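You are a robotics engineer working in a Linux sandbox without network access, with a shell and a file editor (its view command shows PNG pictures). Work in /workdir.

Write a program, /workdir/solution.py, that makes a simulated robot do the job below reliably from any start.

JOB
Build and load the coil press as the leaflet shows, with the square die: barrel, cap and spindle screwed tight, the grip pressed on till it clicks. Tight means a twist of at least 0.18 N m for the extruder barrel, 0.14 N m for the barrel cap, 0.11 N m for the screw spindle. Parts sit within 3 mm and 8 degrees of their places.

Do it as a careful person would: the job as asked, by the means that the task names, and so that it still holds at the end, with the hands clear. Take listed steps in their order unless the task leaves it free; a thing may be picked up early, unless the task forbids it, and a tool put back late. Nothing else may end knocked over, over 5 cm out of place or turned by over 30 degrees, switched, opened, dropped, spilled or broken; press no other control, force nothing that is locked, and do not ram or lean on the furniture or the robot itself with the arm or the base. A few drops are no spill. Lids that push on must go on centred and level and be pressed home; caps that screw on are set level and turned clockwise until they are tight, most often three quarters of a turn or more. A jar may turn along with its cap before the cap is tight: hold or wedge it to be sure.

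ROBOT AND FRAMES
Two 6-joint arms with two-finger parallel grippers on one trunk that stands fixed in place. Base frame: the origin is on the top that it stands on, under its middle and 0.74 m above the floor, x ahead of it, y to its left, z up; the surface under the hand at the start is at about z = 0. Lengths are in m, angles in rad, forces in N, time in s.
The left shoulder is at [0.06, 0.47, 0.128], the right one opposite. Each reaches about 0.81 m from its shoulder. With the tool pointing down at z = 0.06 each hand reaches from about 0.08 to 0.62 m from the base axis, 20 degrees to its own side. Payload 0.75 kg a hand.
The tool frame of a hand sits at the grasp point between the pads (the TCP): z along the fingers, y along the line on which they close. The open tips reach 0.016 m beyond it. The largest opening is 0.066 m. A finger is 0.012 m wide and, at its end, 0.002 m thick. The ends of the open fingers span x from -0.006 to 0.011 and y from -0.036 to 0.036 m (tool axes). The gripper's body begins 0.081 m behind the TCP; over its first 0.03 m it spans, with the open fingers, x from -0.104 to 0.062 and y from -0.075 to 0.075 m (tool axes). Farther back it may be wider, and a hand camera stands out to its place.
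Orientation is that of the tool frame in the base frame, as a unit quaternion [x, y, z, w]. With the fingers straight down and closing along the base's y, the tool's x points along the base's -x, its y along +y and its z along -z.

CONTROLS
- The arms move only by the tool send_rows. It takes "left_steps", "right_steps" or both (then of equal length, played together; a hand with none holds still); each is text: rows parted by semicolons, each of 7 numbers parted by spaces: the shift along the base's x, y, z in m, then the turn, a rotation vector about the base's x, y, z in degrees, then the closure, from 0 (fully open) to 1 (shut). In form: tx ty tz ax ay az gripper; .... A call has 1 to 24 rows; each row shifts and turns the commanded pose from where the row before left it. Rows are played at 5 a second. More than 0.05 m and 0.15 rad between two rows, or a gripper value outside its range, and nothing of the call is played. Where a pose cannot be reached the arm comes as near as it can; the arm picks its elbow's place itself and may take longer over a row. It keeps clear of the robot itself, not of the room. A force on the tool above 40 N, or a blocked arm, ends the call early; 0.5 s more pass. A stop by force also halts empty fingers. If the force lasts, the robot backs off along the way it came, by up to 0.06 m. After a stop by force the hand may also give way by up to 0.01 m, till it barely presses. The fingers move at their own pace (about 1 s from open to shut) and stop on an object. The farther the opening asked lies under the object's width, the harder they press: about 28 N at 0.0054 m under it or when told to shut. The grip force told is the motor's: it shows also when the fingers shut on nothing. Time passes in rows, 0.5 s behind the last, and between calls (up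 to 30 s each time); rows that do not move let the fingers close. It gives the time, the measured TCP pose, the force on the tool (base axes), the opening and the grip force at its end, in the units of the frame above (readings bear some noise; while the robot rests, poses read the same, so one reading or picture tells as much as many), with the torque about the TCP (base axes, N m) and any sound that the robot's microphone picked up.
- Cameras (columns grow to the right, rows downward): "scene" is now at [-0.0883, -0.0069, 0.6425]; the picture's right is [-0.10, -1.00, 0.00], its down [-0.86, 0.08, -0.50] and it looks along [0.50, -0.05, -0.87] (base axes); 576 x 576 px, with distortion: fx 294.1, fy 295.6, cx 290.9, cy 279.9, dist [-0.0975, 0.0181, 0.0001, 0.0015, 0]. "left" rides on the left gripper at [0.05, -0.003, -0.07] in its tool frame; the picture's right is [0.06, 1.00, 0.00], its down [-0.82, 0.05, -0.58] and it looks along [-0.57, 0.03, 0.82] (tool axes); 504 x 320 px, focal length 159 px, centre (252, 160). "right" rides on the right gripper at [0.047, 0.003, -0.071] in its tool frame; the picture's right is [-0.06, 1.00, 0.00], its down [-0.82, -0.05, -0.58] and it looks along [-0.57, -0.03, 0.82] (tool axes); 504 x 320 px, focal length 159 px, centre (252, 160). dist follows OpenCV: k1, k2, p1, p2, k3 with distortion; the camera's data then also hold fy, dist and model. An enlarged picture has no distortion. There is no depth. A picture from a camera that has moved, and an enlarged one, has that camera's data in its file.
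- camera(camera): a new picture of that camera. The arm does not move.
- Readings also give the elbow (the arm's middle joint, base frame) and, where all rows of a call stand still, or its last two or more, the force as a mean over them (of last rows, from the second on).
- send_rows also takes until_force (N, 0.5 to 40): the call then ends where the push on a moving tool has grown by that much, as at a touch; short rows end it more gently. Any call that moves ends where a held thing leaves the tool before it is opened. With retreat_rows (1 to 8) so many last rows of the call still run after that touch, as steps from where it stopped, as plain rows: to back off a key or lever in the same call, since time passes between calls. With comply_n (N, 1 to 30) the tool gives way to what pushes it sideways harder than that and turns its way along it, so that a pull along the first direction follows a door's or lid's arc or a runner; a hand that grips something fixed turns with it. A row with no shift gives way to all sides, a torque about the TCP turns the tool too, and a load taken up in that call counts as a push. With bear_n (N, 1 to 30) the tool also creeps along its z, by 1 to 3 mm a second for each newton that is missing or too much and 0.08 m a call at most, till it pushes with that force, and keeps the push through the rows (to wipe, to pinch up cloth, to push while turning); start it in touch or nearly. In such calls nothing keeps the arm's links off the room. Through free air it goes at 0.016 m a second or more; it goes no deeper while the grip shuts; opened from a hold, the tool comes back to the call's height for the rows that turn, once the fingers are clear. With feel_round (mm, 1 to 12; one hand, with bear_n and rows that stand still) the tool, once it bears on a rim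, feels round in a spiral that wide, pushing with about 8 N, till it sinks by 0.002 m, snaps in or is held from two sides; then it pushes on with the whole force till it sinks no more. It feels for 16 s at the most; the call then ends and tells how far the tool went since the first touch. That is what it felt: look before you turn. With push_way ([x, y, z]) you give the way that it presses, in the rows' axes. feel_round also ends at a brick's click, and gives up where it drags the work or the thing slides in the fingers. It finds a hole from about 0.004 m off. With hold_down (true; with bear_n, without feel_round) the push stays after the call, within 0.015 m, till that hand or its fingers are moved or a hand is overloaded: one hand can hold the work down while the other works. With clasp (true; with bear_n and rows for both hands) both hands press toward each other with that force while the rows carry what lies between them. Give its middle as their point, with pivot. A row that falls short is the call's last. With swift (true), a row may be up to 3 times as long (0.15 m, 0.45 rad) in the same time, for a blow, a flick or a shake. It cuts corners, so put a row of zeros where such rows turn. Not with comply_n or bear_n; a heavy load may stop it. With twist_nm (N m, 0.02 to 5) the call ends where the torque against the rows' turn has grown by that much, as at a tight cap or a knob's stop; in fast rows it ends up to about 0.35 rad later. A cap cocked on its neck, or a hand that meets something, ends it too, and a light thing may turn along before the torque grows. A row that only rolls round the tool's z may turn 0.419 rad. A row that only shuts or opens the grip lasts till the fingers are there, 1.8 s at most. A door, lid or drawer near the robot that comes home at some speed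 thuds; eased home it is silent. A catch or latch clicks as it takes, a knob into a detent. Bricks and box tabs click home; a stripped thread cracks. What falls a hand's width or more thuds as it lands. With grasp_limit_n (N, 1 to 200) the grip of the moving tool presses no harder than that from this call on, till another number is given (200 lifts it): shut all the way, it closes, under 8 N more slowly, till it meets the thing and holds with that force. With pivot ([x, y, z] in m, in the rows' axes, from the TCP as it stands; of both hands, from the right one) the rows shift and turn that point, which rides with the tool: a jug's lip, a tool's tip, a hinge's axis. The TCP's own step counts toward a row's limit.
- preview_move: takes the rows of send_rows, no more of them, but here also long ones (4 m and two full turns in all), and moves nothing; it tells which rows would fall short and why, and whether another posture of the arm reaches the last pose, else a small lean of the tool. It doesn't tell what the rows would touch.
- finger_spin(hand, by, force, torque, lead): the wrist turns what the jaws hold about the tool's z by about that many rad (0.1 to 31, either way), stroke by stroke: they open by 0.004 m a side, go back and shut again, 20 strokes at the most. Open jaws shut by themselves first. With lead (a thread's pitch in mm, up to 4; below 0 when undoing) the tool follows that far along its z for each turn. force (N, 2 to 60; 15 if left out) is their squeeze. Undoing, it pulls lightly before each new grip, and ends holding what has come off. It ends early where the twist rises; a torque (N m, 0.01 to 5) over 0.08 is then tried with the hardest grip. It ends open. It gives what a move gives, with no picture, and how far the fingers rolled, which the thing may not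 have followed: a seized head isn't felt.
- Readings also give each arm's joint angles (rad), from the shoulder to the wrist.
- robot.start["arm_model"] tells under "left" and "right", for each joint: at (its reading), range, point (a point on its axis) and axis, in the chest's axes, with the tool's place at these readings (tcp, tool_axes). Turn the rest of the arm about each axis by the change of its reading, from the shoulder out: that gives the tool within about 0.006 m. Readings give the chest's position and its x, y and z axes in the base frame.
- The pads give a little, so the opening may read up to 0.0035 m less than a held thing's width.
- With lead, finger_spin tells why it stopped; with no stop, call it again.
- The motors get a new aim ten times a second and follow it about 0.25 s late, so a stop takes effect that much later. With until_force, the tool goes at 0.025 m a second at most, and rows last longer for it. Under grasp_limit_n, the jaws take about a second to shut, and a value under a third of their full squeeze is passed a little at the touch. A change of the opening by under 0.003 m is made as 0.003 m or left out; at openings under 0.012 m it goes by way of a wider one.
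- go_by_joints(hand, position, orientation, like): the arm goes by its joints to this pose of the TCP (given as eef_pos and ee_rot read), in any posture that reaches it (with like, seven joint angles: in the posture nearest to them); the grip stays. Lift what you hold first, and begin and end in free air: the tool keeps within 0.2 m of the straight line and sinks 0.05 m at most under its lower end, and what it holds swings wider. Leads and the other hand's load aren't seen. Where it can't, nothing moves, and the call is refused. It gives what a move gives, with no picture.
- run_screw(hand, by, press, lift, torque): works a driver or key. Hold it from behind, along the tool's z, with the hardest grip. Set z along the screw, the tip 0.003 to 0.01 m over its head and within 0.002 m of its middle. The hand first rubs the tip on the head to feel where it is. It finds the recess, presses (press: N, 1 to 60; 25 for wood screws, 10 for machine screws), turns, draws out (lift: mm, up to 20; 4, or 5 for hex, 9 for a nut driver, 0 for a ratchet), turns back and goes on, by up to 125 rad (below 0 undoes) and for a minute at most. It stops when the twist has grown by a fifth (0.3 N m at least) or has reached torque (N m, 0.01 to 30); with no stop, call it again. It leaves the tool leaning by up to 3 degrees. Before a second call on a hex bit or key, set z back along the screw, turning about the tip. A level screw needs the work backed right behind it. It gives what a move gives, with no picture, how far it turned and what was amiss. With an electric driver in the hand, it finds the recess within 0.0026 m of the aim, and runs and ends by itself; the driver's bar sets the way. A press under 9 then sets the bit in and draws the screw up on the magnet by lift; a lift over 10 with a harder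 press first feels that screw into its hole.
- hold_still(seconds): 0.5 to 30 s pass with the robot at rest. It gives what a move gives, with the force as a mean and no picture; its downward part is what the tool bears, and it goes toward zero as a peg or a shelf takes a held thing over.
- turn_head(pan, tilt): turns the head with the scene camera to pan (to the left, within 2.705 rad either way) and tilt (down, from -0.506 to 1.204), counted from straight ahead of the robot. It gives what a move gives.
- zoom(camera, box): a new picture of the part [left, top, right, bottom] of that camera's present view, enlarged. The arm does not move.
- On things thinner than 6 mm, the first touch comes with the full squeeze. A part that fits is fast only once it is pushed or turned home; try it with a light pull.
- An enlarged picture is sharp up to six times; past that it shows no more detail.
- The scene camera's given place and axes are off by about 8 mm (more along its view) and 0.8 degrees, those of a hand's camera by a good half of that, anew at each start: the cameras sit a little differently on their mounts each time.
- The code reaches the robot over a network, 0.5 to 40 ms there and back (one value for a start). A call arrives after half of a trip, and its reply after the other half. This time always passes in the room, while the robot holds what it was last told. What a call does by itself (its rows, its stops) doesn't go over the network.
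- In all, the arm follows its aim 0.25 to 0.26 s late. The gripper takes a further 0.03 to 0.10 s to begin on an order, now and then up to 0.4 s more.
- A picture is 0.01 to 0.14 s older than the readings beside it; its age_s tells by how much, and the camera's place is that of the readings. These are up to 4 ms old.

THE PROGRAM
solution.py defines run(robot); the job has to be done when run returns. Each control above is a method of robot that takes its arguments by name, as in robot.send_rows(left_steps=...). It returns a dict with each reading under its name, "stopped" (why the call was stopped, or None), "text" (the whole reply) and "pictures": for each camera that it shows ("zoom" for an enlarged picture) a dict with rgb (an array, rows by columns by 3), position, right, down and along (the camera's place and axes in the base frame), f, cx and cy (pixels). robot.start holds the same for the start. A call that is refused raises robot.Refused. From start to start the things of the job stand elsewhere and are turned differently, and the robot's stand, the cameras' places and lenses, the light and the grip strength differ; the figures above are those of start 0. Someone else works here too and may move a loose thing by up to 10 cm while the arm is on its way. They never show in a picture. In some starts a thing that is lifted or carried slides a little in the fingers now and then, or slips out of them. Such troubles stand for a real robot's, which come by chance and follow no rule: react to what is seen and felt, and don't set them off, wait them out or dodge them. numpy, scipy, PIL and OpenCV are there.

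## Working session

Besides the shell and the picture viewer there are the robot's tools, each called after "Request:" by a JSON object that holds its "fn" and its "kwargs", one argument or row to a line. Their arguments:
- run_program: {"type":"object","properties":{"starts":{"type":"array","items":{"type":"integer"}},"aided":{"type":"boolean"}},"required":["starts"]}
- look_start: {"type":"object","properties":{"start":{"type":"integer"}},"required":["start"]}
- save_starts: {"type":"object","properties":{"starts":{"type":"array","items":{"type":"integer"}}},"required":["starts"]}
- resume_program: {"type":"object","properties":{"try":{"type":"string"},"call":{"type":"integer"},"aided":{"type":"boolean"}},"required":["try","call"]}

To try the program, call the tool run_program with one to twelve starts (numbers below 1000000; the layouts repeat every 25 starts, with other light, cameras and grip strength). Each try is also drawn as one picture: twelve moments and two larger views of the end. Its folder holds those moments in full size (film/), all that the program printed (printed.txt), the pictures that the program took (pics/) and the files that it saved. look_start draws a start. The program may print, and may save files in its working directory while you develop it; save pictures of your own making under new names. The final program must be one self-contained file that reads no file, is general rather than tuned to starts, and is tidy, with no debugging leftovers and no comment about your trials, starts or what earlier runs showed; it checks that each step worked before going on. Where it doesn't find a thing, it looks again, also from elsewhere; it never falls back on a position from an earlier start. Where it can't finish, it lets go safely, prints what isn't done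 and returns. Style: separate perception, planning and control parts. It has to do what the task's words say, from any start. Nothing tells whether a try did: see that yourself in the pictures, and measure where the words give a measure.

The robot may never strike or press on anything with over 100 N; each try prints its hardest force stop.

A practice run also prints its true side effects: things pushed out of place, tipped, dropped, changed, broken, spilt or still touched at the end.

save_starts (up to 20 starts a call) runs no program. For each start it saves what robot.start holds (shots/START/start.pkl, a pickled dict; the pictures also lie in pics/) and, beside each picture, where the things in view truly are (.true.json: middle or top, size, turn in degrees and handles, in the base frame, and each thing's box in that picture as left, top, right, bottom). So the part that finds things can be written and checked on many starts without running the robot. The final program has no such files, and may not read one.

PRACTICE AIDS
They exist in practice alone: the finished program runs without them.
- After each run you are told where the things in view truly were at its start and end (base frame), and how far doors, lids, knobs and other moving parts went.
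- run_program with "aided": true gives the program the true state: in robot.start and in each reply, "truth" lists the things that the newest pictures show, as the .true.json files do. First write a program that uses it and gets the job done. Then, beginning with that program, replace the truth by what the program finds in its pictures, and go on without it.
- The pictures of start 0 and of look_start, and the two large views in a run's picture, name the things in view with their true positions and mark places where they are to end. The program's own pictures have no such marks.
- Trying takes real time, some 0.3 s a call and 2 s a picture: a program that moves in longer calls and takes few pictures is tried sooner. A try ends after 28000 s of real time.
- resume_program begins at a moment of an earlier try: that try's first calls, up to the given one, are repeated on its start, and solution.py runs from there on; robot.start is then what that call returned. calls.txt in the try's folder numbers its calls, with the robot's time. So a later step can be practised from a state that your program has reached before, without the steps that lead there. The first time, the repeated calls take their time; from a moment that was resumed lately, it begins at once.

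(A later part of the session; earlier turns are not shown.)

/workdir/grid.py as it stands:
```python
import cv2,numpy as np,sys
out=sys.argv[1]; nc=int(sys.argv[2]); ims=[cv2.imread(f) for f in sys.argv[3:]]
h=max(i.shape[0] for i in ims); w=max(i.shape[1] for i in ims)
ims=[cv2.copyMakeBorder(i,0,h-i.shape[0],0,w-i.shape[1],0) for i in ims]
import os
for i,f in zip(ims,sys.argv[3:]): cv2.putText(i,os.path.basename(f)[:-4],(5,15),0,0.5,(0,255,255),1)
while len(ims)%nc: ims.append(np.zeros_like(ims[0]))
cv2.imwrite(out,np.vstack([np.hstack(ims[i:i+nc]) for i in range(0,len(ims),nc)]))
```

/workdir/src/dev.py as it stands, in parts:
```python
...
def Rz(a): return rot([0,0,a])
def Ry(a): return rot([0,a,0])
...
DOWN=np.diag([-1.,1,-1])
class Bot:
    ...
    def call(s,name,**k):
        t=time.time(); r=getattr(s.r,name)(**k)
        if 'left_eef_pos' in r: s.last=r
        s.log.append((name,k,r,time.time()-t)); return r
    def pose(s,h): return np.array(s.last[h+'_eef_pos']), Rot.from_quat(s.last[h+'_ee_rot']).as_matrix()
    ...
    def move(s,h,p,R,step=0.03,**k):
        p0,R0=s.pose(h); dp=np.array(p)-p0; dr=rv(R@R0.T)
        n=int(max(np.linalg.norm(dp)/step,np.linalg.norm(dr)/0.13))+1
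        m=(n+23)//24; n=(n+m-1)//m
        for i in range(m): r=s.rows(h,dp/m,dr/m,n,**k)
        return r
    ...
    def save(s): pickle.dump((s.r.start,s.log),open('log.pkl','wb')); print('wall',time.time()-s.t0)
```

```bash
cd /workdir && cat $(ls -d runs/* | tail -1)/printed.txt | cut -c1-220
```

```text
start right t 0.0 p [ 310.9 -169.6  236.9] rv [-0.46  0.34  0.11] F [1.0, -0.5, -0.2] M [-0.01, -0.02, -0.01] op 0.0659 0.0 None
zero right t 0.8 p [ 310.8 -169.5  236.9] rv [-0.46  0.34  0.11] F [-0.7, -0.8, -1.0] M [0.0, -0.12, -0.02] op 0.0659 0.2 None
zero right t 1.5 p [ 310.8 -169.5  236.9] rv [-0.46  0.34  0.11] F [-0.8, -1.6, -0.3] M [0.01, -0.12, -0.01] op 0.0659 0.1 None
zero right t 2.2 p [ 310.8 -169.5  236.9] rv [-0.46  0.34  0.11] F [-1.8, -1.0, -0.6] M [-0.03, -0.1, -0.03] op 0.0659 0.1 None
+100,-80,0 right t 3.7 p [ 406.7 -249.7  241. ] rv [0.11 0.34 0.11] F [-14.5, -8.6, -9.1] M [0.11, -0.3, -0.04] op 0.0659 0.0 None
zero right t 4.5 p [ 407.2 -249.9  241. ] rv [0.11 0.34 0.11] F [-14.1, -8.3, -9.0] M [0.17, -0.32, -0.06] op 0.0659 0.0 None
zero right t 5.2 p [ 407.4 -249.9  241.1] rv [0.11 0.34 0.11] F [-13.6, -7.0, -8.3] M [0.11, -0.31, -0.08] op 0.0659 0.0 None
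zero right t 5.9 p [ 407.5 -249.9  241.2] rv [0.11 0.34 0.11] F [-12.7, -7.1, -7.9] M [0.14, -0.32, -0.04] op 0.0659 0.1 None
hold right t 8.4 p [ 407.7 -249.9  241.5] rv [0.11 0.34 0.  ] F [-10.0, -6.5, -6.6] M [0.08, -0.27, -0.08] op 0.0659 0.1 None
[2. 0. 0.] right t 9.1 p [ 410.1 -250.6  240.4] rv [0.11 0.46 0.11] F [-13.4, -7.7, -9.2] M [0.13, -0.36, -0.06] op 0.0659 0.0 None
[2. 0. 0.] right t 9.9 p [ 411.5 -251.1  239.1] rv [0.   0.46 0.11] F [-15.4, -9.5, -8.7] M [0.04, -0.16, -0.07] op 0.0659 0.1 None
[2. 0. 0.] right t 10.6 p [ 414.4 -249.9  239.3] rv [0.11 0.34 0.11] F [-14.5, -8.4, -8.8] M [0.11, -0.35, -0.05] op 0.0659 0.1 None
[2. 0. 0.] right t 11.3 p [ 415.9 -249.3  239.8] rv [0.11 0.34 0.11] F [-15.4, -9.0, -8.5] M [0.09, -0.32, -0.06] op 0.0659 0.0 None
[2. 0. 0.] right t 12.0 p [ 418.4 -249.7  239.6] rv [0.11 0.34 0.11] F [-14.6, -7.5, -9.1] M [0.1, -0.33, -0.03] op 0.0659 0.1 None
[2. 0. 0.] right t 12.8 p [ 420.9 -249.3  239.4] rv [0.11 0.34 0.11] F [-15.5, -7.8, -9.5] M [0.13, -0.34, -0.06] op 0.0659 0.1 None
[-2.  0.  0.] right t 13.5 p [ 421.  -249.2  239.5] rv [0.11 0.34 0.11] F [-3.7, -2.4, -0.4] M [0.02, -0.09, -0.04] op 0.0659 0.0 None
[-2.  0.  0.] right t 14.2 p [ 420.4 -249.2  238.6] rv [0.   0.46 0.11] F [7.4, 4.7, 7.0] M [-0.12, 0.14, 0.0] op 0.0659 0.1 None
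[-2.  0.  0.] right t 14.9 p [ 419.3 -249.6  236. ] rv [-0.23  0.8   0.11] F [9.3, 4.2, 7.6] M [-0.18, 0.23, 0.03] op 0.0659 0.1 None
[-2.  0.  0.] right t 15.7 p [ 417.5 -249.3  233.2] rv [-0.34  1.26  0.23] F [12.5, 6.2, 6.1] M [-0.2, 0.22, 0.03] op 0.0659 0.2 None
[-2.  0.  0.] right t 16.4 p [ 415.8 -248.5  230.6] rv [-0.57  1.49  0.23] F [14.9, 7.9, 7.8] M [-0.23, 0.28, 0.03] op 0.0659 0.0 None
[-2.  0.  0.] right t 17.1 p [ 414.  -248.4  226.9] rv [-0.8   1.95  0.23] F [17.6, 10.4, 5.9] M [-0.24, 0.27, 0.04] op 0.0659 0.2 None
[-2.  0.  0.] right t 17.8 p [ 412.  -248.3  227.5] rv [-0.8   1.83  0.23] F [16.5, 10.0, 6.7] M [-0.19, 0.28, 0.02] op 0.0659 0.0 None
[-2.  0.  0.] right t 18.5 p [ 411.3 -248.5  227.4] rv [-0.8   1.83  0.23] F [17.8, 9.3, 7.0] M [-0.24, 0.24, 0.03] op 0.0659 0.0 None
[-2.  0.  0.] right t 19.3 p [ 408.7 -248.1  228.8] rv [-0.8   1.72  0.23] F [17.2, 10.9, 5.8] M [-0.19, 0.16, 0.05] op 0.0659 0.3 None
[-2.  0.  0.] right t 20.0 p [ 406.4 -248.5  228.9] rv [-0.8   1.83  0.11] F [18.0, 10.1, 6.0] M [-0.25, 0.25, 0.03] op 0.0659 0.0 None
[-2.  0.  0.] right t 20.7 p [ 403.5 -249.1  229. ] rv [-0.8   1.83  0.23] F [17.0, 9.2, 6.9] M [-0.2, 0.28, 0.03] op 0.0659 0.0 None
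[-2.  0.  0.] right t 21.4 p [ 402.7 -248.3  228.6] rv [-0.8   1.72  0.23] F [17.0, 9.3, 7.2] M [-0.17, 0.24, 0.04] op 0.0659 0.1 None
[0. 2. 0.] right t 22.2 p [ 401.5 -247.   229. ] rv [-0.8   1.72  0.23] F [9.4, 4.5, 0.9] M [-0.02, 0.0, 0.05] op 0.0659 0.1 None
[0. 2. 0.] right t 22.9 p [ 400.7 -245.9  229.2] rv [-0.8   1.72  0.23] F [-0.5, -1.0, -6.2] M [0.07, -0.21, 0.04] op 0.0659 0.1 None
[0. 2. 0.] right t 23.6 p [ 400.2 -244.4  229.4] rv [-0.69  1.6   0.23] F [-2.2, -2.0, -6.5] M [0.0, -0.04, 0.03] op 0.0659 0.0 None
[0. 2. 0.] right t 24.3 p [ 399.5 -242.4  230.9] rv [-0.57  1.38  0.23] F [-5.7, -5.1, -8.1] M [0.03, -0.08, 0.07] op 0.0659 0.0 None
[0. 2. 0.] right t 25.1 p [ 399.3 -240.5  232.5] rv [-0.34  1.15  0.23] F [-6.6, -5.2, -8.1] M [0.1, -0.22, -0.01] op 0.0659 0.1 None
[0. 2. 0.] right t 25.8 p [ 399.9 -238.9  234.9] rv [-0.23  0.8   0.23] F [-9.6, -8.1, -8.6] M [0.17, -0.31, 0.02] op 0.0659 0.1 None
[ 0. -2.  0.] right t 26.5 p [ 399.8 -238.8  235. ] rv [-0.23  0.8   0.23] F [3.1, 2.2, 1.0] M [0.05, -0.1, 0.0] op 0.0659 0.1 None
[ 0. -2.  0.] right t 27.2 p [ 400.5 -240.2  234.8] rv [-0.23  0.8   0.11] F [9.4, 6.9, 6.4] M [-0.17, 0.21, -0.02] op 0.0659 0.0 None
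[ 0. -2.  0.] right t 27.9 p [ 401.1 -242.   234.2] rv [-0.34  1.03  0.11] F [10.0, 7.4, 6.5] M [-0.1, 0.15, -0.04] op 0.0659 0.0 None
[ 0. -2.  0.] right t 28.7 p [ 400.1 -243.6  231.3] rv [-0.57  1.38  0.11] F [13.3, 8.6, 6.2] M [-0.26, 0.27, -0.05] op 0.0659 0.1 None
[ 0. -2.  0.] right t 29.4 p [ 400.6 -245.3  230.6] rv [-0.57  1.49  0.11] F [13.2, 8.8, 6.1] M [-0.2, 0.22, -0.03] op 0.0659 0.0 None
[ 0. -2.  0.] right t 30.1 p [ 401.4 -246.8  229.7] rv [-0.69  1.6   0.11] F [14.2, 11.0, 6.2] M [-0.26, 0.3, -0.07] op 0.0659 0.1 None
[ 0. -2.  0.] right t 30.8 p [ 400.9 -248.4  228.5] rv [-0.8   1.72  0.11] F [15.8, 11.5, 6.5] M [-0.21, 0.3, -0.01] op 0.0659 0.0 None
[ 0. -2.  0.] right t 31.6 p [ 401.1 -250.8  228.5] rv [-0.8   1.72  0.11] F [12.5, 9.3, 5.0] M [-0.11, 0.13, -0.02] op 0.0659 0.1 None
[ 0. -2.  0.] right t 32.3 p [ 400.7 -252.6  228.1] rv [-0.8   1.72  0.11] F [16.0, 10.6, 7.1] M [-0.23, 0.26, -0.01] op 0.0659 0.0 None
[ 0. -2.  0.] right t 33.0 p [ 401.7 -254.8  228.7] rv [-0.69  1.72  0.11] F [14.8, 10.8, 5.0] M [-0.13, 0.12, -0.02] op 0.0659 0.1 None
[ 0. -2.  0.] right t 33.7 p [ 401.2 -256.9  228.6] rv [-0.69  1.72  0.11] F [15.5, 10.9, 6.8] M [-0.23, 0.31, -0.04] op 0.0659 0.1 None
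[ 0. -2.  0.] right t 34.5 p [ 401.3 -258.9  229.8] rv [-0.69  1.6   0.11] F [15.3, 10.6, 6.3] M [-0.1, 0.09, -0.06] op 0.0659 0.0 None
[0. 0. 2.] right t 35.2 p [ 401.3 -259.   229.9] rv [-0.69  1.6   0.11] F [6.1, 4.8, -0.9] M [0.1, -0.22, -0.04] op 0.0659 0.1 None
[0. 0. 2.] right t 35.9 p [ 400.4 -259.8  230.1] rv [-0.8   1.95  0.11] F [0.8, 2.0, -5.9] M [0.14, -0.28, -0.07] op 0.0659 0.1 None
[0. 0. 2.] right t 36.6 p [ 399.9 -260.4  232.2] rv [-0.92  2.06  0.11] F [-1.1, 0.0, -8.5] M [0.14, -0.3, -0.07] op 0.0659 0.2 None
[0. 0. 2.] right t 37.3 p [ 399.8 -260.4  233.9] rv [-0.92  2.06  0.11] F [-0.6, 0.5, -8.9] M [0.16, -0.31, -0.04] op 0.0659 0.1 None
[0. 0. 2.] right t 38.1 p [ 400.4 -261.   236.9] rv [-0.8   1.95  0.11] F [-2.1, 0.2, -8.2] M [0.15, -0.28, -0.03] op 0.0659 0.1 None
[0. 0. 2.] right t 38.8 p [ 400.5 -260.9  239.5] rv [-0.69  1.83  0.11] F [-2.9, -1.4, -9.0] M [0.17, -0.31, 0.0] op 0.0659 0.0 None
[ 0.  0. -2.] right t 39.5 p [ 400.6 -260.8  239.7] rv [-0.69  1.72  0.11] F [7.3, 4.0, 1.8] M [-0.2, 0.3, 0.02] op 0.0659 0.0 None
[ 0.  0. -2.] right t 40.2 p [ 401.4 -260.2  239. ] rv [-0.57  1.49  0.11] F [13.5, 8.6, 7.9] M [-0.23, 0.3, 0.0] op 0.0659 0.1 None
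[ 0.  0. -2.] right t 41.0 p [ 401.  -260.6  236.2] rv [-0.57  1.6   0.11] F [13.8, 9.5, 6.6] M [-0.2, 0.26, -0.05] op 0.0659 0.1 None
[ 0.  0. -2.] right t 41.7 p [ 401.1 -260.5  234.8] rv [-0.57  1.6   0.11] F [14.6, 9.5, 7.2] M [-0.21, 0.27, -0.06] op 0.0659 0.0 None
[ 0.  0. -2.] right t 42.4 p [ 401.8 -260.3  233.4] rv [-0.46  1.49  0.11] F [12.7, 9.0, 7.3] M [-0.19, 0.3, -0.03] op 0.0659 0.2 None
[ 0.  0. -2.] right t 43.1 p [ 401.3 -260.6  230.6] rv [-0.57  1.6   0.11] F [13.7, 10.0, 6.5] M [-0.19, 0.3, -0.05] op 0.0659 0.0 None
[ 0.  0. -2.] right t 43.9 p [ 401.1 -261.1  228.1] rv [-0.57  1.6   0.11] F [15.3, 8.2, 6.8] M [-0.21, 0.29, -0.01] op 0.0659 0.2 None
[ 0.  0. -2.] right t 44.6 p [ 400.9 -261.   225.9] rv [-0.69  1.72  0.11] F [14.9, 9.3, 6.9] M [-0.18, 0.29, -0.02] op 0.0659 0.1 None
[ 0.  0. -2.] right t 45.3 p [ 401.1 -261.2  223.4] rv [-0.69  1.72  0.11] F [15.3, 9.7, 6.1] M [-0.21, 0.26, -0.03] op 0.0659 0.1 None
[ 0.  0. -2.] right t 46.0 p [ 400.9 -261.3  221.3] rv [-0.69  1.72  0.  ] F [15.0, 9.6, 5.6] M [-0.18, 0.28, -0.03] op 0.0659 0.1 None
[ 0.  0. -2.] right t 46.7 p [ 400.7 -261.4  218.6] rv [-0.69  1.83  0.  ] F [16.3, 11.6, 6.8] M [-0.19, 0.27, -0.01] op 0.0659 0.1 None
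[ 0.  0. -2.] right t 47.5 p [ 400.5 -261.4  216.3] rv [-0.69  1.72  0.  ] F [14.8, 8.8, 5.8] M [-0.2, 0.28, 0.01] op 0.0659 0.0 None
t: 47.5
left_eef_pos: [0.3423, 0.0911, 0.2337]
left_ee_rot: [0.001, 1.0, 0.006, -0.004]
left_wrist_force: [0.2, -0.8, -0.6]
left_moment: [-0.01, 0.0, 0.0]
left_opening: 0.0659
left_finger_force: 0.1
left_joint angles: [0.93, 0.44, 0.0, 0.932, -0.002, 1.785, 0.929]
left_elbow: [0.1681, 0.324, 0.3743]
right_eef_pos: [0.4005, -0.2614, 0.2163]
right_ee_rot: [0.0, 1.0, -0.006, -0.015]
right_wrist_force: [14.8, 8.8, 5.8]
right_moment: [-0.2, 0.28, 0.01]
right_opening: 0.0659
right_finger_force: 0.0
right_joint angles: [0.546, 0.157, 0.0, 1.41, 0.005, 1.606, 0.545]
right_elbow: [0.1499, -0.4149, 0.4151]
right joints allow a turn about the tool's z of: [2.443, -3.491]
chest position: [0.0001, -0.0001, 0.1279]
chest axes: [[1.0, 0.0, 0.0], [0.0, 1.0, 0.0], [0.0, 0.0, 1.0]]
head pan, tilt: [-0.096, 1.045]
dict_keys(['stopped', 'text', 'taken', 'truth', 'pictures']) taken
3.00 times; it has an f, cx and cy of its own
right hand would fall short: row 1 (row 1: the arm is stretched; short by 0.255 m and 0.0 rad; no clear posture reaches the last pose from here)
[('send_rows', 0.29), ('send_rows', 0.29), ('send_rows', 0.31), ('send_rows', 0.52), ('send_rows', 0.27), ('camera', 0.31), ('zoom', 0.27), ('preview_move', 0.1)]
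wall 20.739152193069458
```

```bash
cd /workdir && cat > src/kin.py <<'E'
import numpy as np
from scipy.spatial.transform import Rotation
def rot(v): return Rotation.from_rotvec(v).as_matrix()
def rv(R): return Rotation.from_matrix(R).as_rotvec()
def wrap(a): return (a+np.pi)%(2*np.pi)-np.pi
REAL=[0,1,3,4,5,6]
def rx(a): c,s=np.cos(a),np.sin(a); return np.array([[1,0,0],[0,c,-s],[0,s,c]])
def ry(a): c,s=np.cos(a),np.sin(a); return np.array([[c,0,s],[0,1,0],[-s,0,c]])
def rz(a): c,s=np.cos(a),np.sin(a); return np.array([[c,-s,0],[s,c,0],[0,0,1]])
class Chain:
    def __init__(s,start,hand):
        m=start['arm_model'][hand]; P=np.array(m['point'])+start['chest position']; at=np.array(m['at'])[REAL]
        s.lim=np.array(m['range'])[REAL]; s.sg=m['axis'][0][2]
        s.sh=P[1]; u=P[3]-P[1]
        s.l1=np.linalg.norm(u); s.l2=np.linalg.norm(P[5]-P[3]); s.l3=np.linalg.norm(np.array(m['tcp'])+start['chest position']-P[5])
        s.off=np.arctan2(u[0]*np.cos(s.sg*at[0])+u[1]*np.sin(s.sg*at[0]),u[2])-at[1]
    def fk(s,q):
        B=rz(s.sg*q[0]); e=s.sh+B@ry(q[1]+s.off)[:,2]*s.l1
        F=B@ry(q[1]+q[2]); w=e+F[:,2]*s.l2
        R=F@rz(s.sg*q[3])@ry(q[4])@rz(s.sg*q[5])
        return w+R[:,2]*s.l3,R,e,w
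    def ik(s,p,R,flip=False):
        w=p-R[:,2]*s.l3-s.sh; az=np.arctan2(w[1],w[0]); r=np.hypot(w[0],w[1]); d=np.linalg.norm(w)
        if d>s.l1+s.l2: return None
        a=np.arctan2(r,w[2])-np.arccos((s.l1**2+d*d-s.l2**2)/(2*s.l1*d))
        f=np.arctan2(r-s.l1*np.sin(a),w[2]-s.l1*np.cos(a))
        M=(rz(az)@ry(f)).T@R
        k=-1 if flip else 1
        q5=k*np.arccos(np.clip(M[2,2],-1,1)); q4=np.arctan2(k*M[1,2],k*M[0,2]); q6=np.arctan2(k*M[2,1],-k*M[2,0])
        return np.array([s.sg*az,a-s.off,f-a+s.off,s.sg*q4,q5,s.sg*q6])
E
cat > exp/a1.py <<'E'
import sys; sys.path.insert(0,'/workdir/src')
from dev import *; from kin import *
st,log=pickle.load(open('runs/005_start0/log.pkl','rb'))
for h in ['left','right']:
    c=Chain(st,h); print(c.l1,c.l2,c.l3,c.off,c.sg); q=np.array(st[h+'_joint angles'])[REAL]
    p,R,e,w=c.fk(q); print(p,st[h+'_eef_pos'],Rot.from_matrix(R).as_quat(),st[h+'_ee_rot'],c.ik(p,R)-q)
p=np.array(st['right_eef_pos']);R=Rot.from_quat(st['right_ee_rot']).as_matrix()
import matplotlib
E
python3 exp/a1.py 2>&1 | tail -8; cat >> exp/a1.py <<'E'
E
sed -i '$d' exp/a1.py; cat >> exp/a1.py <<'E'
prev=None
for i,(n,k,r,t) in enumerate(log):
    if n!='send_rows': continue
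    for row in k['right_steps'].split(';'): p=p+np.array(row.split()[:3],float)
    qc=c.ik(p,R); qm=c.ik(np.array(r['right_eef_pos']),Rot.from_quat(r['right_ee_rot']).as_matrix())
    if i%2 and i<52: print(i,((qc-c.ik(np.array(st['right_eef_pos']),R))*1000).round(0),((qc-qm)*1000).round(1))
E
python3 exp/a1.py | tail -26
```

```text
0.3058461868325319 0.30006349328100546 0.19972165631197836 0.19578598544200954 -1.0
[0.3428 0.0909 0.2341] [0.3429, 0.0911, 0.2346] [ 0.0005  1.      0.0066 -0.0049] [0.0, 1.0, 0.006, -0.004] [-0.  0. -0.  0.  0. -0.]
0.3058785052925426 0.3000220158588366 0.19971054053304246 0.19587886883102418 1.0
[ 0.3114 -0.1698  0.2366] [0.3109, -0.1696, 0.2369] [-0.0015  1.     -0.004  -0.0033] [-0.001, 1.0, -0.004, -0.003] [-0. -0.  0. -0.  0.  0.]
Traceback (most recent call last):
  File "/workdir/exp/a1.py", line 8, in <module>
    import matplotlib
ModuleNotFoundError: No module named 'matplotlib'
[ 0.3114 -0.1698  0.2366] [0.3109, -0.1696, 0.2369] [-0.0015  1.     -0.004  -0.0033] [-0.001, 1.0, -0.004, -0.003] [-0. -0.  0. -0.  0.  0.]
1 [0. 0. 0. 0. 0. 0.] [-0.4 -0.   0.1 -0.  -0.  -0.4]
3 [-313.   82. -111.   -3.   28. -313.] [-1.1 15.7 -8.1 -8.5 -2.3 -1.9]
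5 [-313.   82. -111.   -3.   28. -313.] [ 0.2 13.9 -5.2 -8.5 -3.4 -0.6]
9 [-318.   94. -128.   -3.   33. -318.] [  2.5  14.7 -13.1  -7.9   1.    1.7]
11 [-323.  107. -146.   -3.   38. -323.] [-0.3 11.8 -6.9 -8.6  0.3 -1.2]
13 [-328.  120. -164.   -3.   44. -328.] [ 1.   8.8 -4.1 -8.6  0.5  0. ]
15 [-323.  107. -146.   -3.   38. -323.] [ 4.8 -4.4 11.9 -7.9 -5.1  3.9]
17 [-318.   94. -128.   -3.   33. -318.] [  7.4 -16.9  11.3 -10.   -7.    8.4]
19 [-313.   82. -111.   -3.   28. -313.] [  6.1 -29.    6.9  -9.6  -4.8   7.3]
21 [-308.   69.  -93.   -3.   23. -308.] [  7.6 -31.6  11.9  -8.6  -5.6   8.9]
23 [-302.   57.  -77.   -3.   19. -303.] [  6.6 -29.   13.   -8.8  -9.1   5.9]
25 [-297.   45.  -60.   -3.   15. -297.] [  6.3 -28.9  11.5  -7.9  -6.1   7.7]
27 [-289.   53.  -71.   -3.   17. -289.] [  7.  -19.8   1.1  -8.   -4.7   8.4]
29 [-281.   61.  -82.   -3.   20. -281.] [  6.5 -10.2  -6.1  -8.3   0.3   7.8]
31 [-273.   69.  -93.   -3.   24. -273.] [ 7.7 -2.9 -2.7 -7.7  1.2  9.1]
33 [-281.   61.  -82.   -3.   20. -281.] [  3.1 -10.3   7.1  -7.8  -1.2   2.5]
35 [-289.   53.  -71.   -3.   17. -289.] [  1.6 -17.8   5.5  -8.3  -3.8   0.9]
37 [-297.   45.  -60.   -3.   15. -297.] [  1.8 -26.1  11.4  -8.6  -5.9   1.2]
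39 [-305.   37.  -50.   -3.   12. -305.] [  1.  -26.9   8.3  -7.9  -4.8   0.4]
41 [-314.   30.  -39.   -3.    9. -314.] [  2.4 -28.   10.3  -9.3  -4.7   1.8]
43 [-322.   22.  -29.   -3.    6. -322.] [  1.4 -25.6  10.5  -8.1  -5.7   0.9]
45 [-322.   23.  -44.   -3.   20. -322.] [  2.9 -24.6  -3.4  -9.5   1.    2.2]
47 [-322.   24.  -59.   -3.   34. -322.] [  3.  -23.1  -6.1  -8.9  -0.5   2.2]
49 [-322.   26.  -74.   -3.   48. -322.] [  5.6 -20.4  -4.3 -10.1   0.4   4.6]
51 [-322.   24.  -59.   -3.   34. -322.] [  4.6 -21.4   8.9  -8.7  -5.6   3.8]
```

```bash
cd /workdir && cat >> src/dev.py <<'E'
def proj(c,P):
    d=np.atleast_2d(P)-c['position']; x=d@c['right']/(d@c['along']); y=d@c['down']/(d@c['along'])
    if 'dist' in c:
        k1,k2,p1,p2,k3=c['dist']; r=x*x+y*y; g=1+k1*r+k2*r*r+k3*r**3
        x,y=x*g+2*p1*x*y+p2*(r+2*x*x),y*g+p1*(r+2*y*y)+2*p2*x*y
    return np.stack([c['f']*x+c['cx'],c.get('fy',c['f'])*y+c['cy']],-1)
def truth(r): 
    t=r['truth']; t=t['things'] if isinstance(t,dict) else t
    return {x['name']:x for x in t}
def zoom_at(b,cam,c,P,k):
    u,v=proj(c,P)[0]; H,W=c['rgb'].shape[:2]; w,h=W/k/2,H/k/2
    u=np.clip(u,w,W-w); v=np.clip(v,h,H-h)
    return b.call('zoom',camera=cam,box=[float(u-w),float(v-h),float(u+w),float(v+h)])['pictures']['zoom']
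E
cat > solution.py <<'E'
import sys; sys.path.insert(0,'/workdir/src')
from dev import *
def run(robot):
    b=Bot(robot)
    try:
        print(type(robot.start['truth']), str(robot.start['truth'])[:200])
        T=truth(robot.start)
        def look(h,P,d=0.07,k=2.5,yaw=0,tilt=0):
            R=Rz(yaw)@Ry(-tilt)@DOWN
            p=np.array(P)-R[:,2]*d+R[:,0]*0.035
            p0,R0=b.pose(h); b.move(h,[p0[0],p0[1],0.17],R0); b.move(h,[p[0],p[1],0.17],R); b.move(h,p,R)
            c=b.call('camera',camera=h)['pictures'][h]
            zoom_at(b,h,c,P,k)
        look('right',T['extruder stand']['centre']+np.array([0,0,0.02]),0.06,2,0.3)
        look('right',T['black hand grip']['centre'],0.05,3)
        look('right',T['screw spindle']['centre'],0.05,2.5)
        look('right',T['terracotta clay plug']['centre'],0.05,3)
        look('right',T['barrel cap']['centre'],0.05,3)
        look('right',T['extruder piston']['centre'],0.05,3,0,0.4)
        b.move('right',[0.2,-0.3,0.2],DOWN)
        look('left',T['sealing ring']['centre'],0.05,3)
        look('left',T['square die']['centre'],0.05,3)
        look('left',T['extruder barrel']['centre'],0.07,2,-1.0)
        b.move('left',[0.2,0.3,0.2],DOWN)
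        b.move('right',[0.25,-0.1,0.2],DOWN)
        b.move('left',[0.25,0.12,0.2],Rz(np.pi/2)@DOWN)
        c=b.call('camera',camera='scene')['pictures']['scene']
        zoom_at(b,'scene',c,[0.25,-0.1,0.28],2.5); zoom_at(b,'scene',c,[0.25,0.12,0.28],2.5)
    finally: b.save()
E
```

```text
(no output)
```

Request:
{"fn": "run_program", "kwargs": {
  "starts": [8],
  "aided": true
}}

```text
start 8: the program ran to its end; ended at 49 s after 52 calls; force stops 0; side effects: none; picture: runs/006_start8/film.png
truly, at the start (base frame, m): extruder stand middle [0.17, -0.025, 0.046], turned -90.0 degrees; sealing ring middle [0.21, 0.245, 0.023], turned -90.0 degrees; square die middle [0.12, 0.195, 0.023], turned -90.0 degrees; terracotta clay plug middle [0.236, -0.213, 0.024], turned 29.0 degrees; white clay plug middle [0.13, -0.137, 0.024], turned 170.0 degrees; extruder piston middle [0.034, -0.185, 0.01], turned 180.0 degrees; extruder barrel middle [0.022, 0.281, 0.029], turned 123.0 degrees; barrel cap middle [0.33, -0.169, 0.02], turned 162.0 degrees; screw spindle middle [0.297, -0.283, 0.024], turned -8.0 degrees; black hand grip middle [0.194, -0.317, 0.022], turned -40.0 degrees; coil press leaflet middle [0.493, 0.004, 0.133], turned -88.0 degrees; coil press ware board middle [0.19, -0.025, 0.02], turned -90.0 degrees; strap die middle [0.12, 0.125, 0.023], turned -90.0 degrees; round die middle [0.12, 0.265, 0.023], turned -90.0 degrees; blue towel middle [0.377, 0.441, 0.019], its own corners [[0.434, 0.523, 0.001], [0.484, 0.376, 0.002], [0.388, 0.366, 0.029], [0.263, 0.481, 0.001]], 25% lying open; teal t-shirt middle [0.318, -0.515, 0.035], its own corners (two of the hem, then the upper outer ends) [[0.238, -0.509, 0.002],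 [0.317, -0.489, 0.001], [0.336, -0.613, 0.001], [0.258, -0.441, 0.003]], the middle of its top edge [0.411, -0.567, 0.002], 18% lying open
truly, at the end (base frame, m): extruder stand middle [0.17, -0.025, 0.046], turned -90.0 degrees; sealing ring middle [0.21, 0.245, 0.023], turned -90.0 degrees; square die middle [0.12, 0.195, 0.023], turned -90.0 degrees; terracotta clay plug middle [0.236, -0.213, 0.024], turned 29.0 degrees; white clay plug middle [0.13, -0.137, 0.024], turned 170.0 degrees; extruder piston middle [0.034, -0.185, 0.01], turned 180.0 degrees; extruder barrel middle [0.022, 0.281, 0.029], turned 123.0 degrees; barrel cap middle [0.33, -0.169, 0.02], turned 162.0 degrees; screw spindle middle [0.297, -0.283, 0.024], turned -8.0 degrees; black hand grip middle [0.194, -0.317, 0.022], turned -40.0 degrees; coil press ware board middle [0.19, -0.025, 0.02], turned -90.0 degrees; strap die middle [0.12, 0.125, 0.023], turned -90.0 degrees; round die middle [0.12, 0.265, 0.023], turned -90.0 degrees; coil press leaflet middle [0.493, 0.004, 0.133], turned -88.0 degrees; blue towel middle [0.377, 0.441, 0.019], its own corners [[0.434, 0.523, 0.001], [0.484, 0.376, 0.002], [0.388, 0.366, 0.029], [0.263, 0.481, 0.001]], 25% lying open
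<class 'list'> [{'name': 'extruder stand', 'centre': [0.17, -0.025, 0.046], 'size': [0.15, 0.11, 0.068], 'yaw': -90.0, 'tilt': 0, 'foot_top_z': [0.012, 0.08]}, {'name': 'sealing ring', 'centre': [0.21, 0.245, 0.023]
wall 26.898788928985596
```

```bash
cd /workdir && D=$(ls -d runs/* | tail -1); python3 grid.py view/a.png 3 $(ls $D/pics/*zoom*.png | head -9); python3 grid.py view/b.png 2 $(ls $D/pics/*zoom*.png | tail -2)
```

```text
(no output)
```

View /workdir/view/a.png

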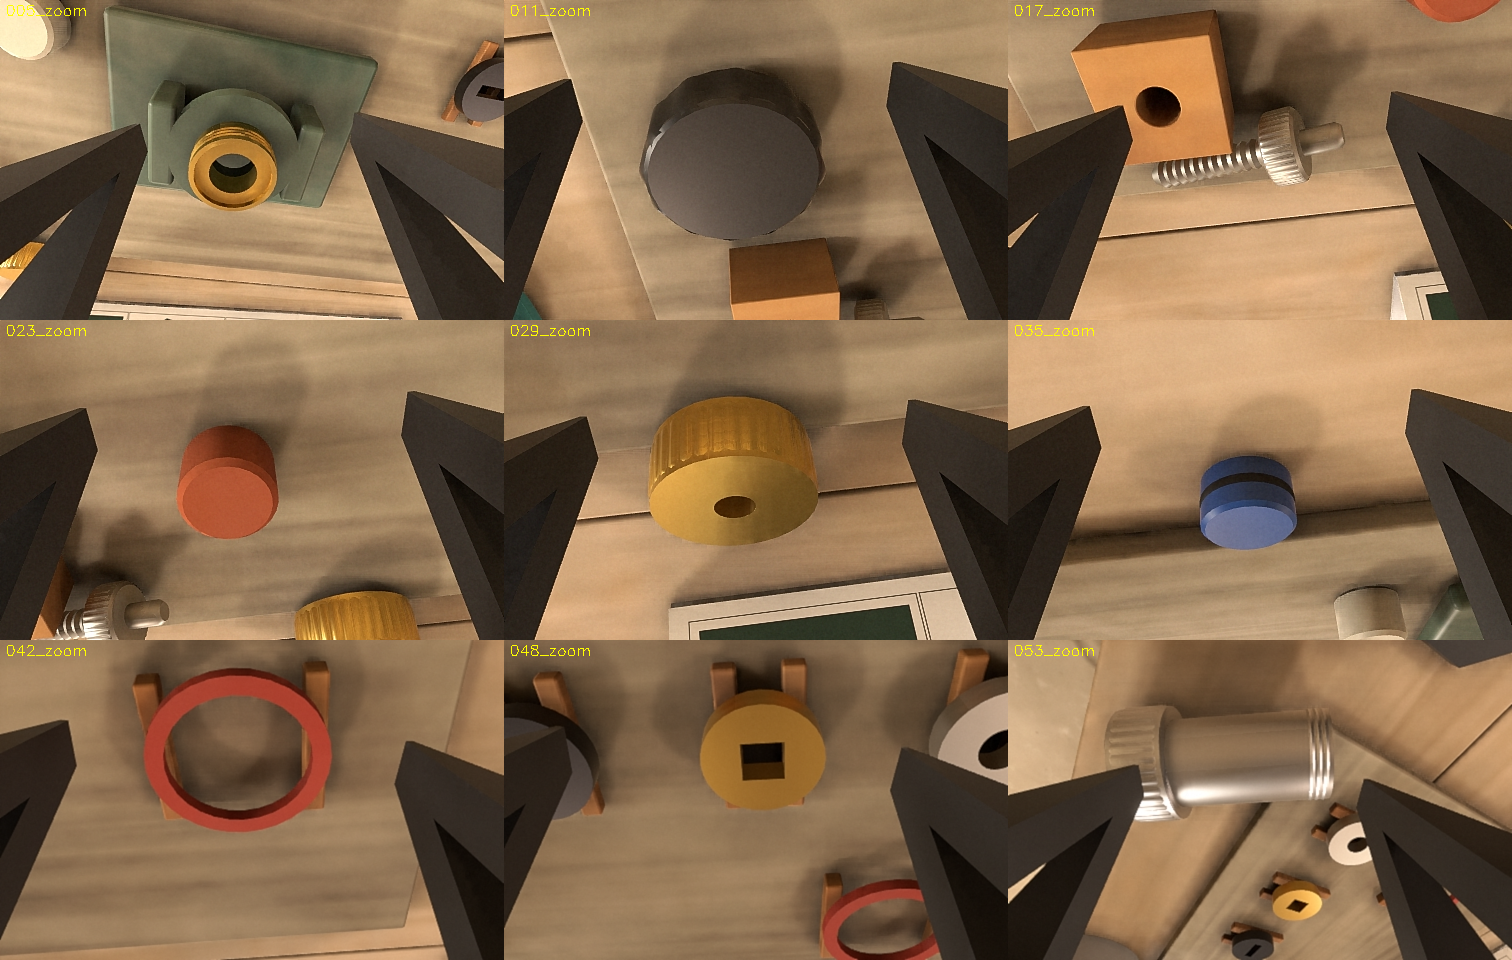

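View /workdir/view/b.png

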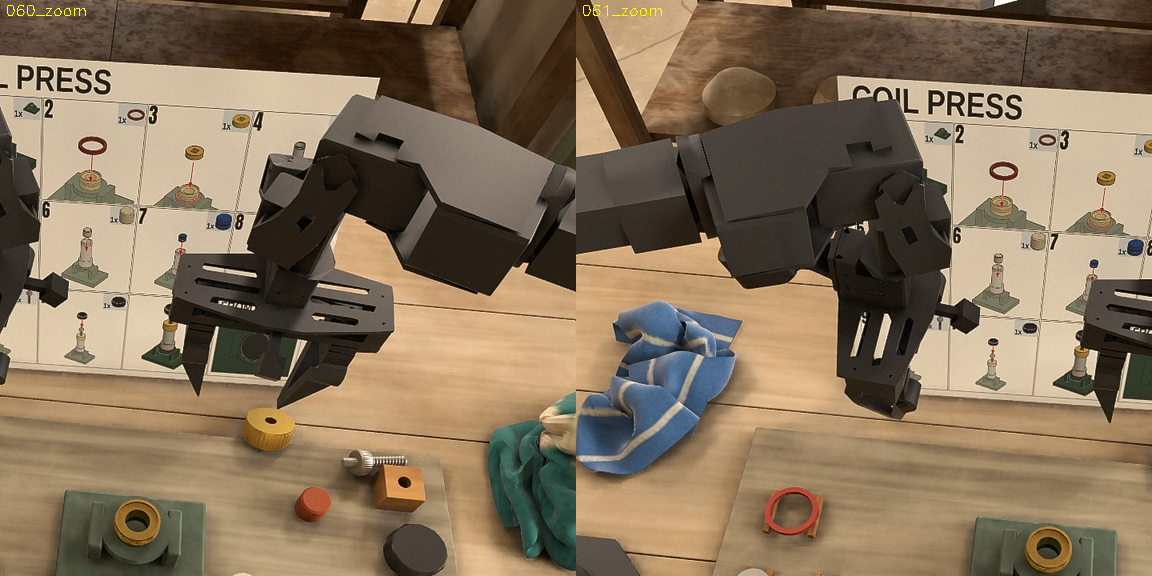

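```bash
cd /workdir && cat > exp/a2.py <<'E'
import sys; sys.path.insert(0,'/workdir/src')
from dev import *
ims=[]
for s in range(28):
    d=pickle.load(open(f'shots/{s}/start.pkl','rb')); o=''
    for h in ['left','right']:
        c=d['pictures'][h]; p=np.array(d[h+'_eef_pos']); R=Rot.from_quat(d[h+'_ee_rot']).as_matrix()
        o+=f" | {(p*1000).round(0)} {np.degrees(rv(R@DOWN.T)).round(0)} m {(R.T@(c['position']-p)*1000).round(1)} {(R.T@c['along']).round(2)} f{c['f']}"
        if s<6: ims.append(cv2.resize(c['rgb'][100:200,150:350,::-1],None,fx=2.5,fy=2.5,interpolation=cv2.INTER_CUBIC))
    if s in (0,1,2,3,4,8,13,19,25): print(s,o, d['pictures']['scene']['position'],d['pictures']['scene']['f'])
    elif np.abs(np.array(d['left_eef_pos'])-[.33,.12,.25]).max()>.08 or np.abs(np.array(d['right_eef_pos'])-[.33,-.15,.25]).max()>.08: print(s,d['left_eef_pos'],d['right_eef_pos'])
cv2.imwrite('view/a.png',np.vstack([np.hstack(ims[i:i+3]) for i in range(0,12,3)]))
E
python3 exp/a2.py
```

```text
0  | [343.  91. 235.] [1. 0. 0.] m [ 50.3  -4.2 -70.4] [-0.57  0.04  0.82] f158.7 | [ 311. -170.  237.] [-0.  0.  0.] m [ 47.7   3.7 -70.9] [-0.57 -0.03  0.82] f158.7 [-0.0883 -0.0069  0.6425] 294.1
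1  | [337. 110. 273.] [1. 0. 0.] m [ 46.5  -3.9 -72.4] [-0.57  0.04  0.82] f158.7 | [ 308. -175.  236.] [-0.  0.  0.] m [ 48.6   3.2 -70.9] [-0.57 -0.04  0.82] f158.7 [-0.0713 -0.0016  0.6635] 332.7
2  | [372. 656. 203.] [-1.  2.  0.] m [ 46.9  -4.  -72.3] [-0.57  0.04  0.82] f158.7 | [ 338. -246.  237.] [-0.  0.  0.] m [ 48.5   3.4 -70.9] [-0.57 -0.03  0.82] f158.7 [-0.0675 -0.0066  0.671 ] 298.8
3  | [285.  54. 280.] [ 1.  0. -0.] m [ 48.   -1.5 -72.2] [-0.57  0.03  0.82] f158.7 | [ 358. -216.  236.] [-0.  0.  0.] m [ 46.6   2.  -71.2] [-0.57 -0.03  0.82] f158.7 [-0.0685 -0.0145  0.6708] 277.6
4  | [349.  62. 234.] [ 1.  0. -0.] m [ 46.7  -2.2 -72.3] [-0.57  0.03  0.82] f158.7 | [ 361. -213.  236.] [-0.  0.  0.] m [ 47.5   1.8 -71.1] [-0.57 -0.04  0.82] f158.7 [-0.0759 -0.0006  0.6566] 330.8
8  | [315. 162. 236.] [1. 0. 0.] m [ 46.   -3.4 -72.4] [-0.57  0.03  0.82] f158.7 | [ 323. -146.  236.] [-0.  0.  0.] m [ 48.8   3.  -71. ] [-0.57 -0.04  0.82] f158.7 [-0.0975  0.0068  0.6348] 283.5
9 [0.2857, 0.0523, 0.2669] [0.3336, -0.2533, 0.2767]
11 [0.3431, 0.0884, 0.2353] [0.339, -0.2452, 0.2377]
13  | [338. 108. 237.] [ 1.  0. -0.] m [ 46.2  -2.2 -72.2] [-0.57  0.04  0.82] f158.7 | [ 309. -172.  237.] [-0.  0.  0.] m [ 48.2   1.7 -71. ] [-0.57 -0.03  0.82] f158.7 [-0.0874 -0.013   0.6443] 281.2
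17 [0.3502, 0.0544, 0.2351] [0.3271, -0.2607, 0.2852]
18 [0.3467, 0.0729, 0.2349] [0.2799, -0.7603, 0.2242]
19  | [344. 699. 224.] [-1.  2.  0.] m [ 47.   -1.6 -72. ] [-0.58  0.03  0.82] f158.7 | [ 311. -170.  274.] [-0.  0.  0.] m [ 47.4   1.7 -71.4] [-0.57 -0.03  0.82] f158.7 [-0.0691 -0.0088  0.6682] 281.9
20 [0.352, 0.6909, 0.2708] [0.3518, -0.2261, 0.2369]
23 [0.3543, 0.6855, 0.2227] [0.3103, -0.1702, 0.2374]
25  | [335. 118. 235.] [ 1.  0. -0.] m [ 46.5  -2.5 -72. ] [-0.57  0.03  0.82] f158.7 | [ 308. -176.  237.] [-0.  0.  0.] m [ 48.7   2.  -70.9] [-0.57 -0.03  0.82] f158.7 [-0.0747 -0.0123  0.6596] 261.3
26 [0.3535, 0.6886, 0.2628] [0.3192, -0.1545, 0.2804]
27 [0.3727, 0.6567, 0.223] [0.3981, -0.3405, 0.2616]
```

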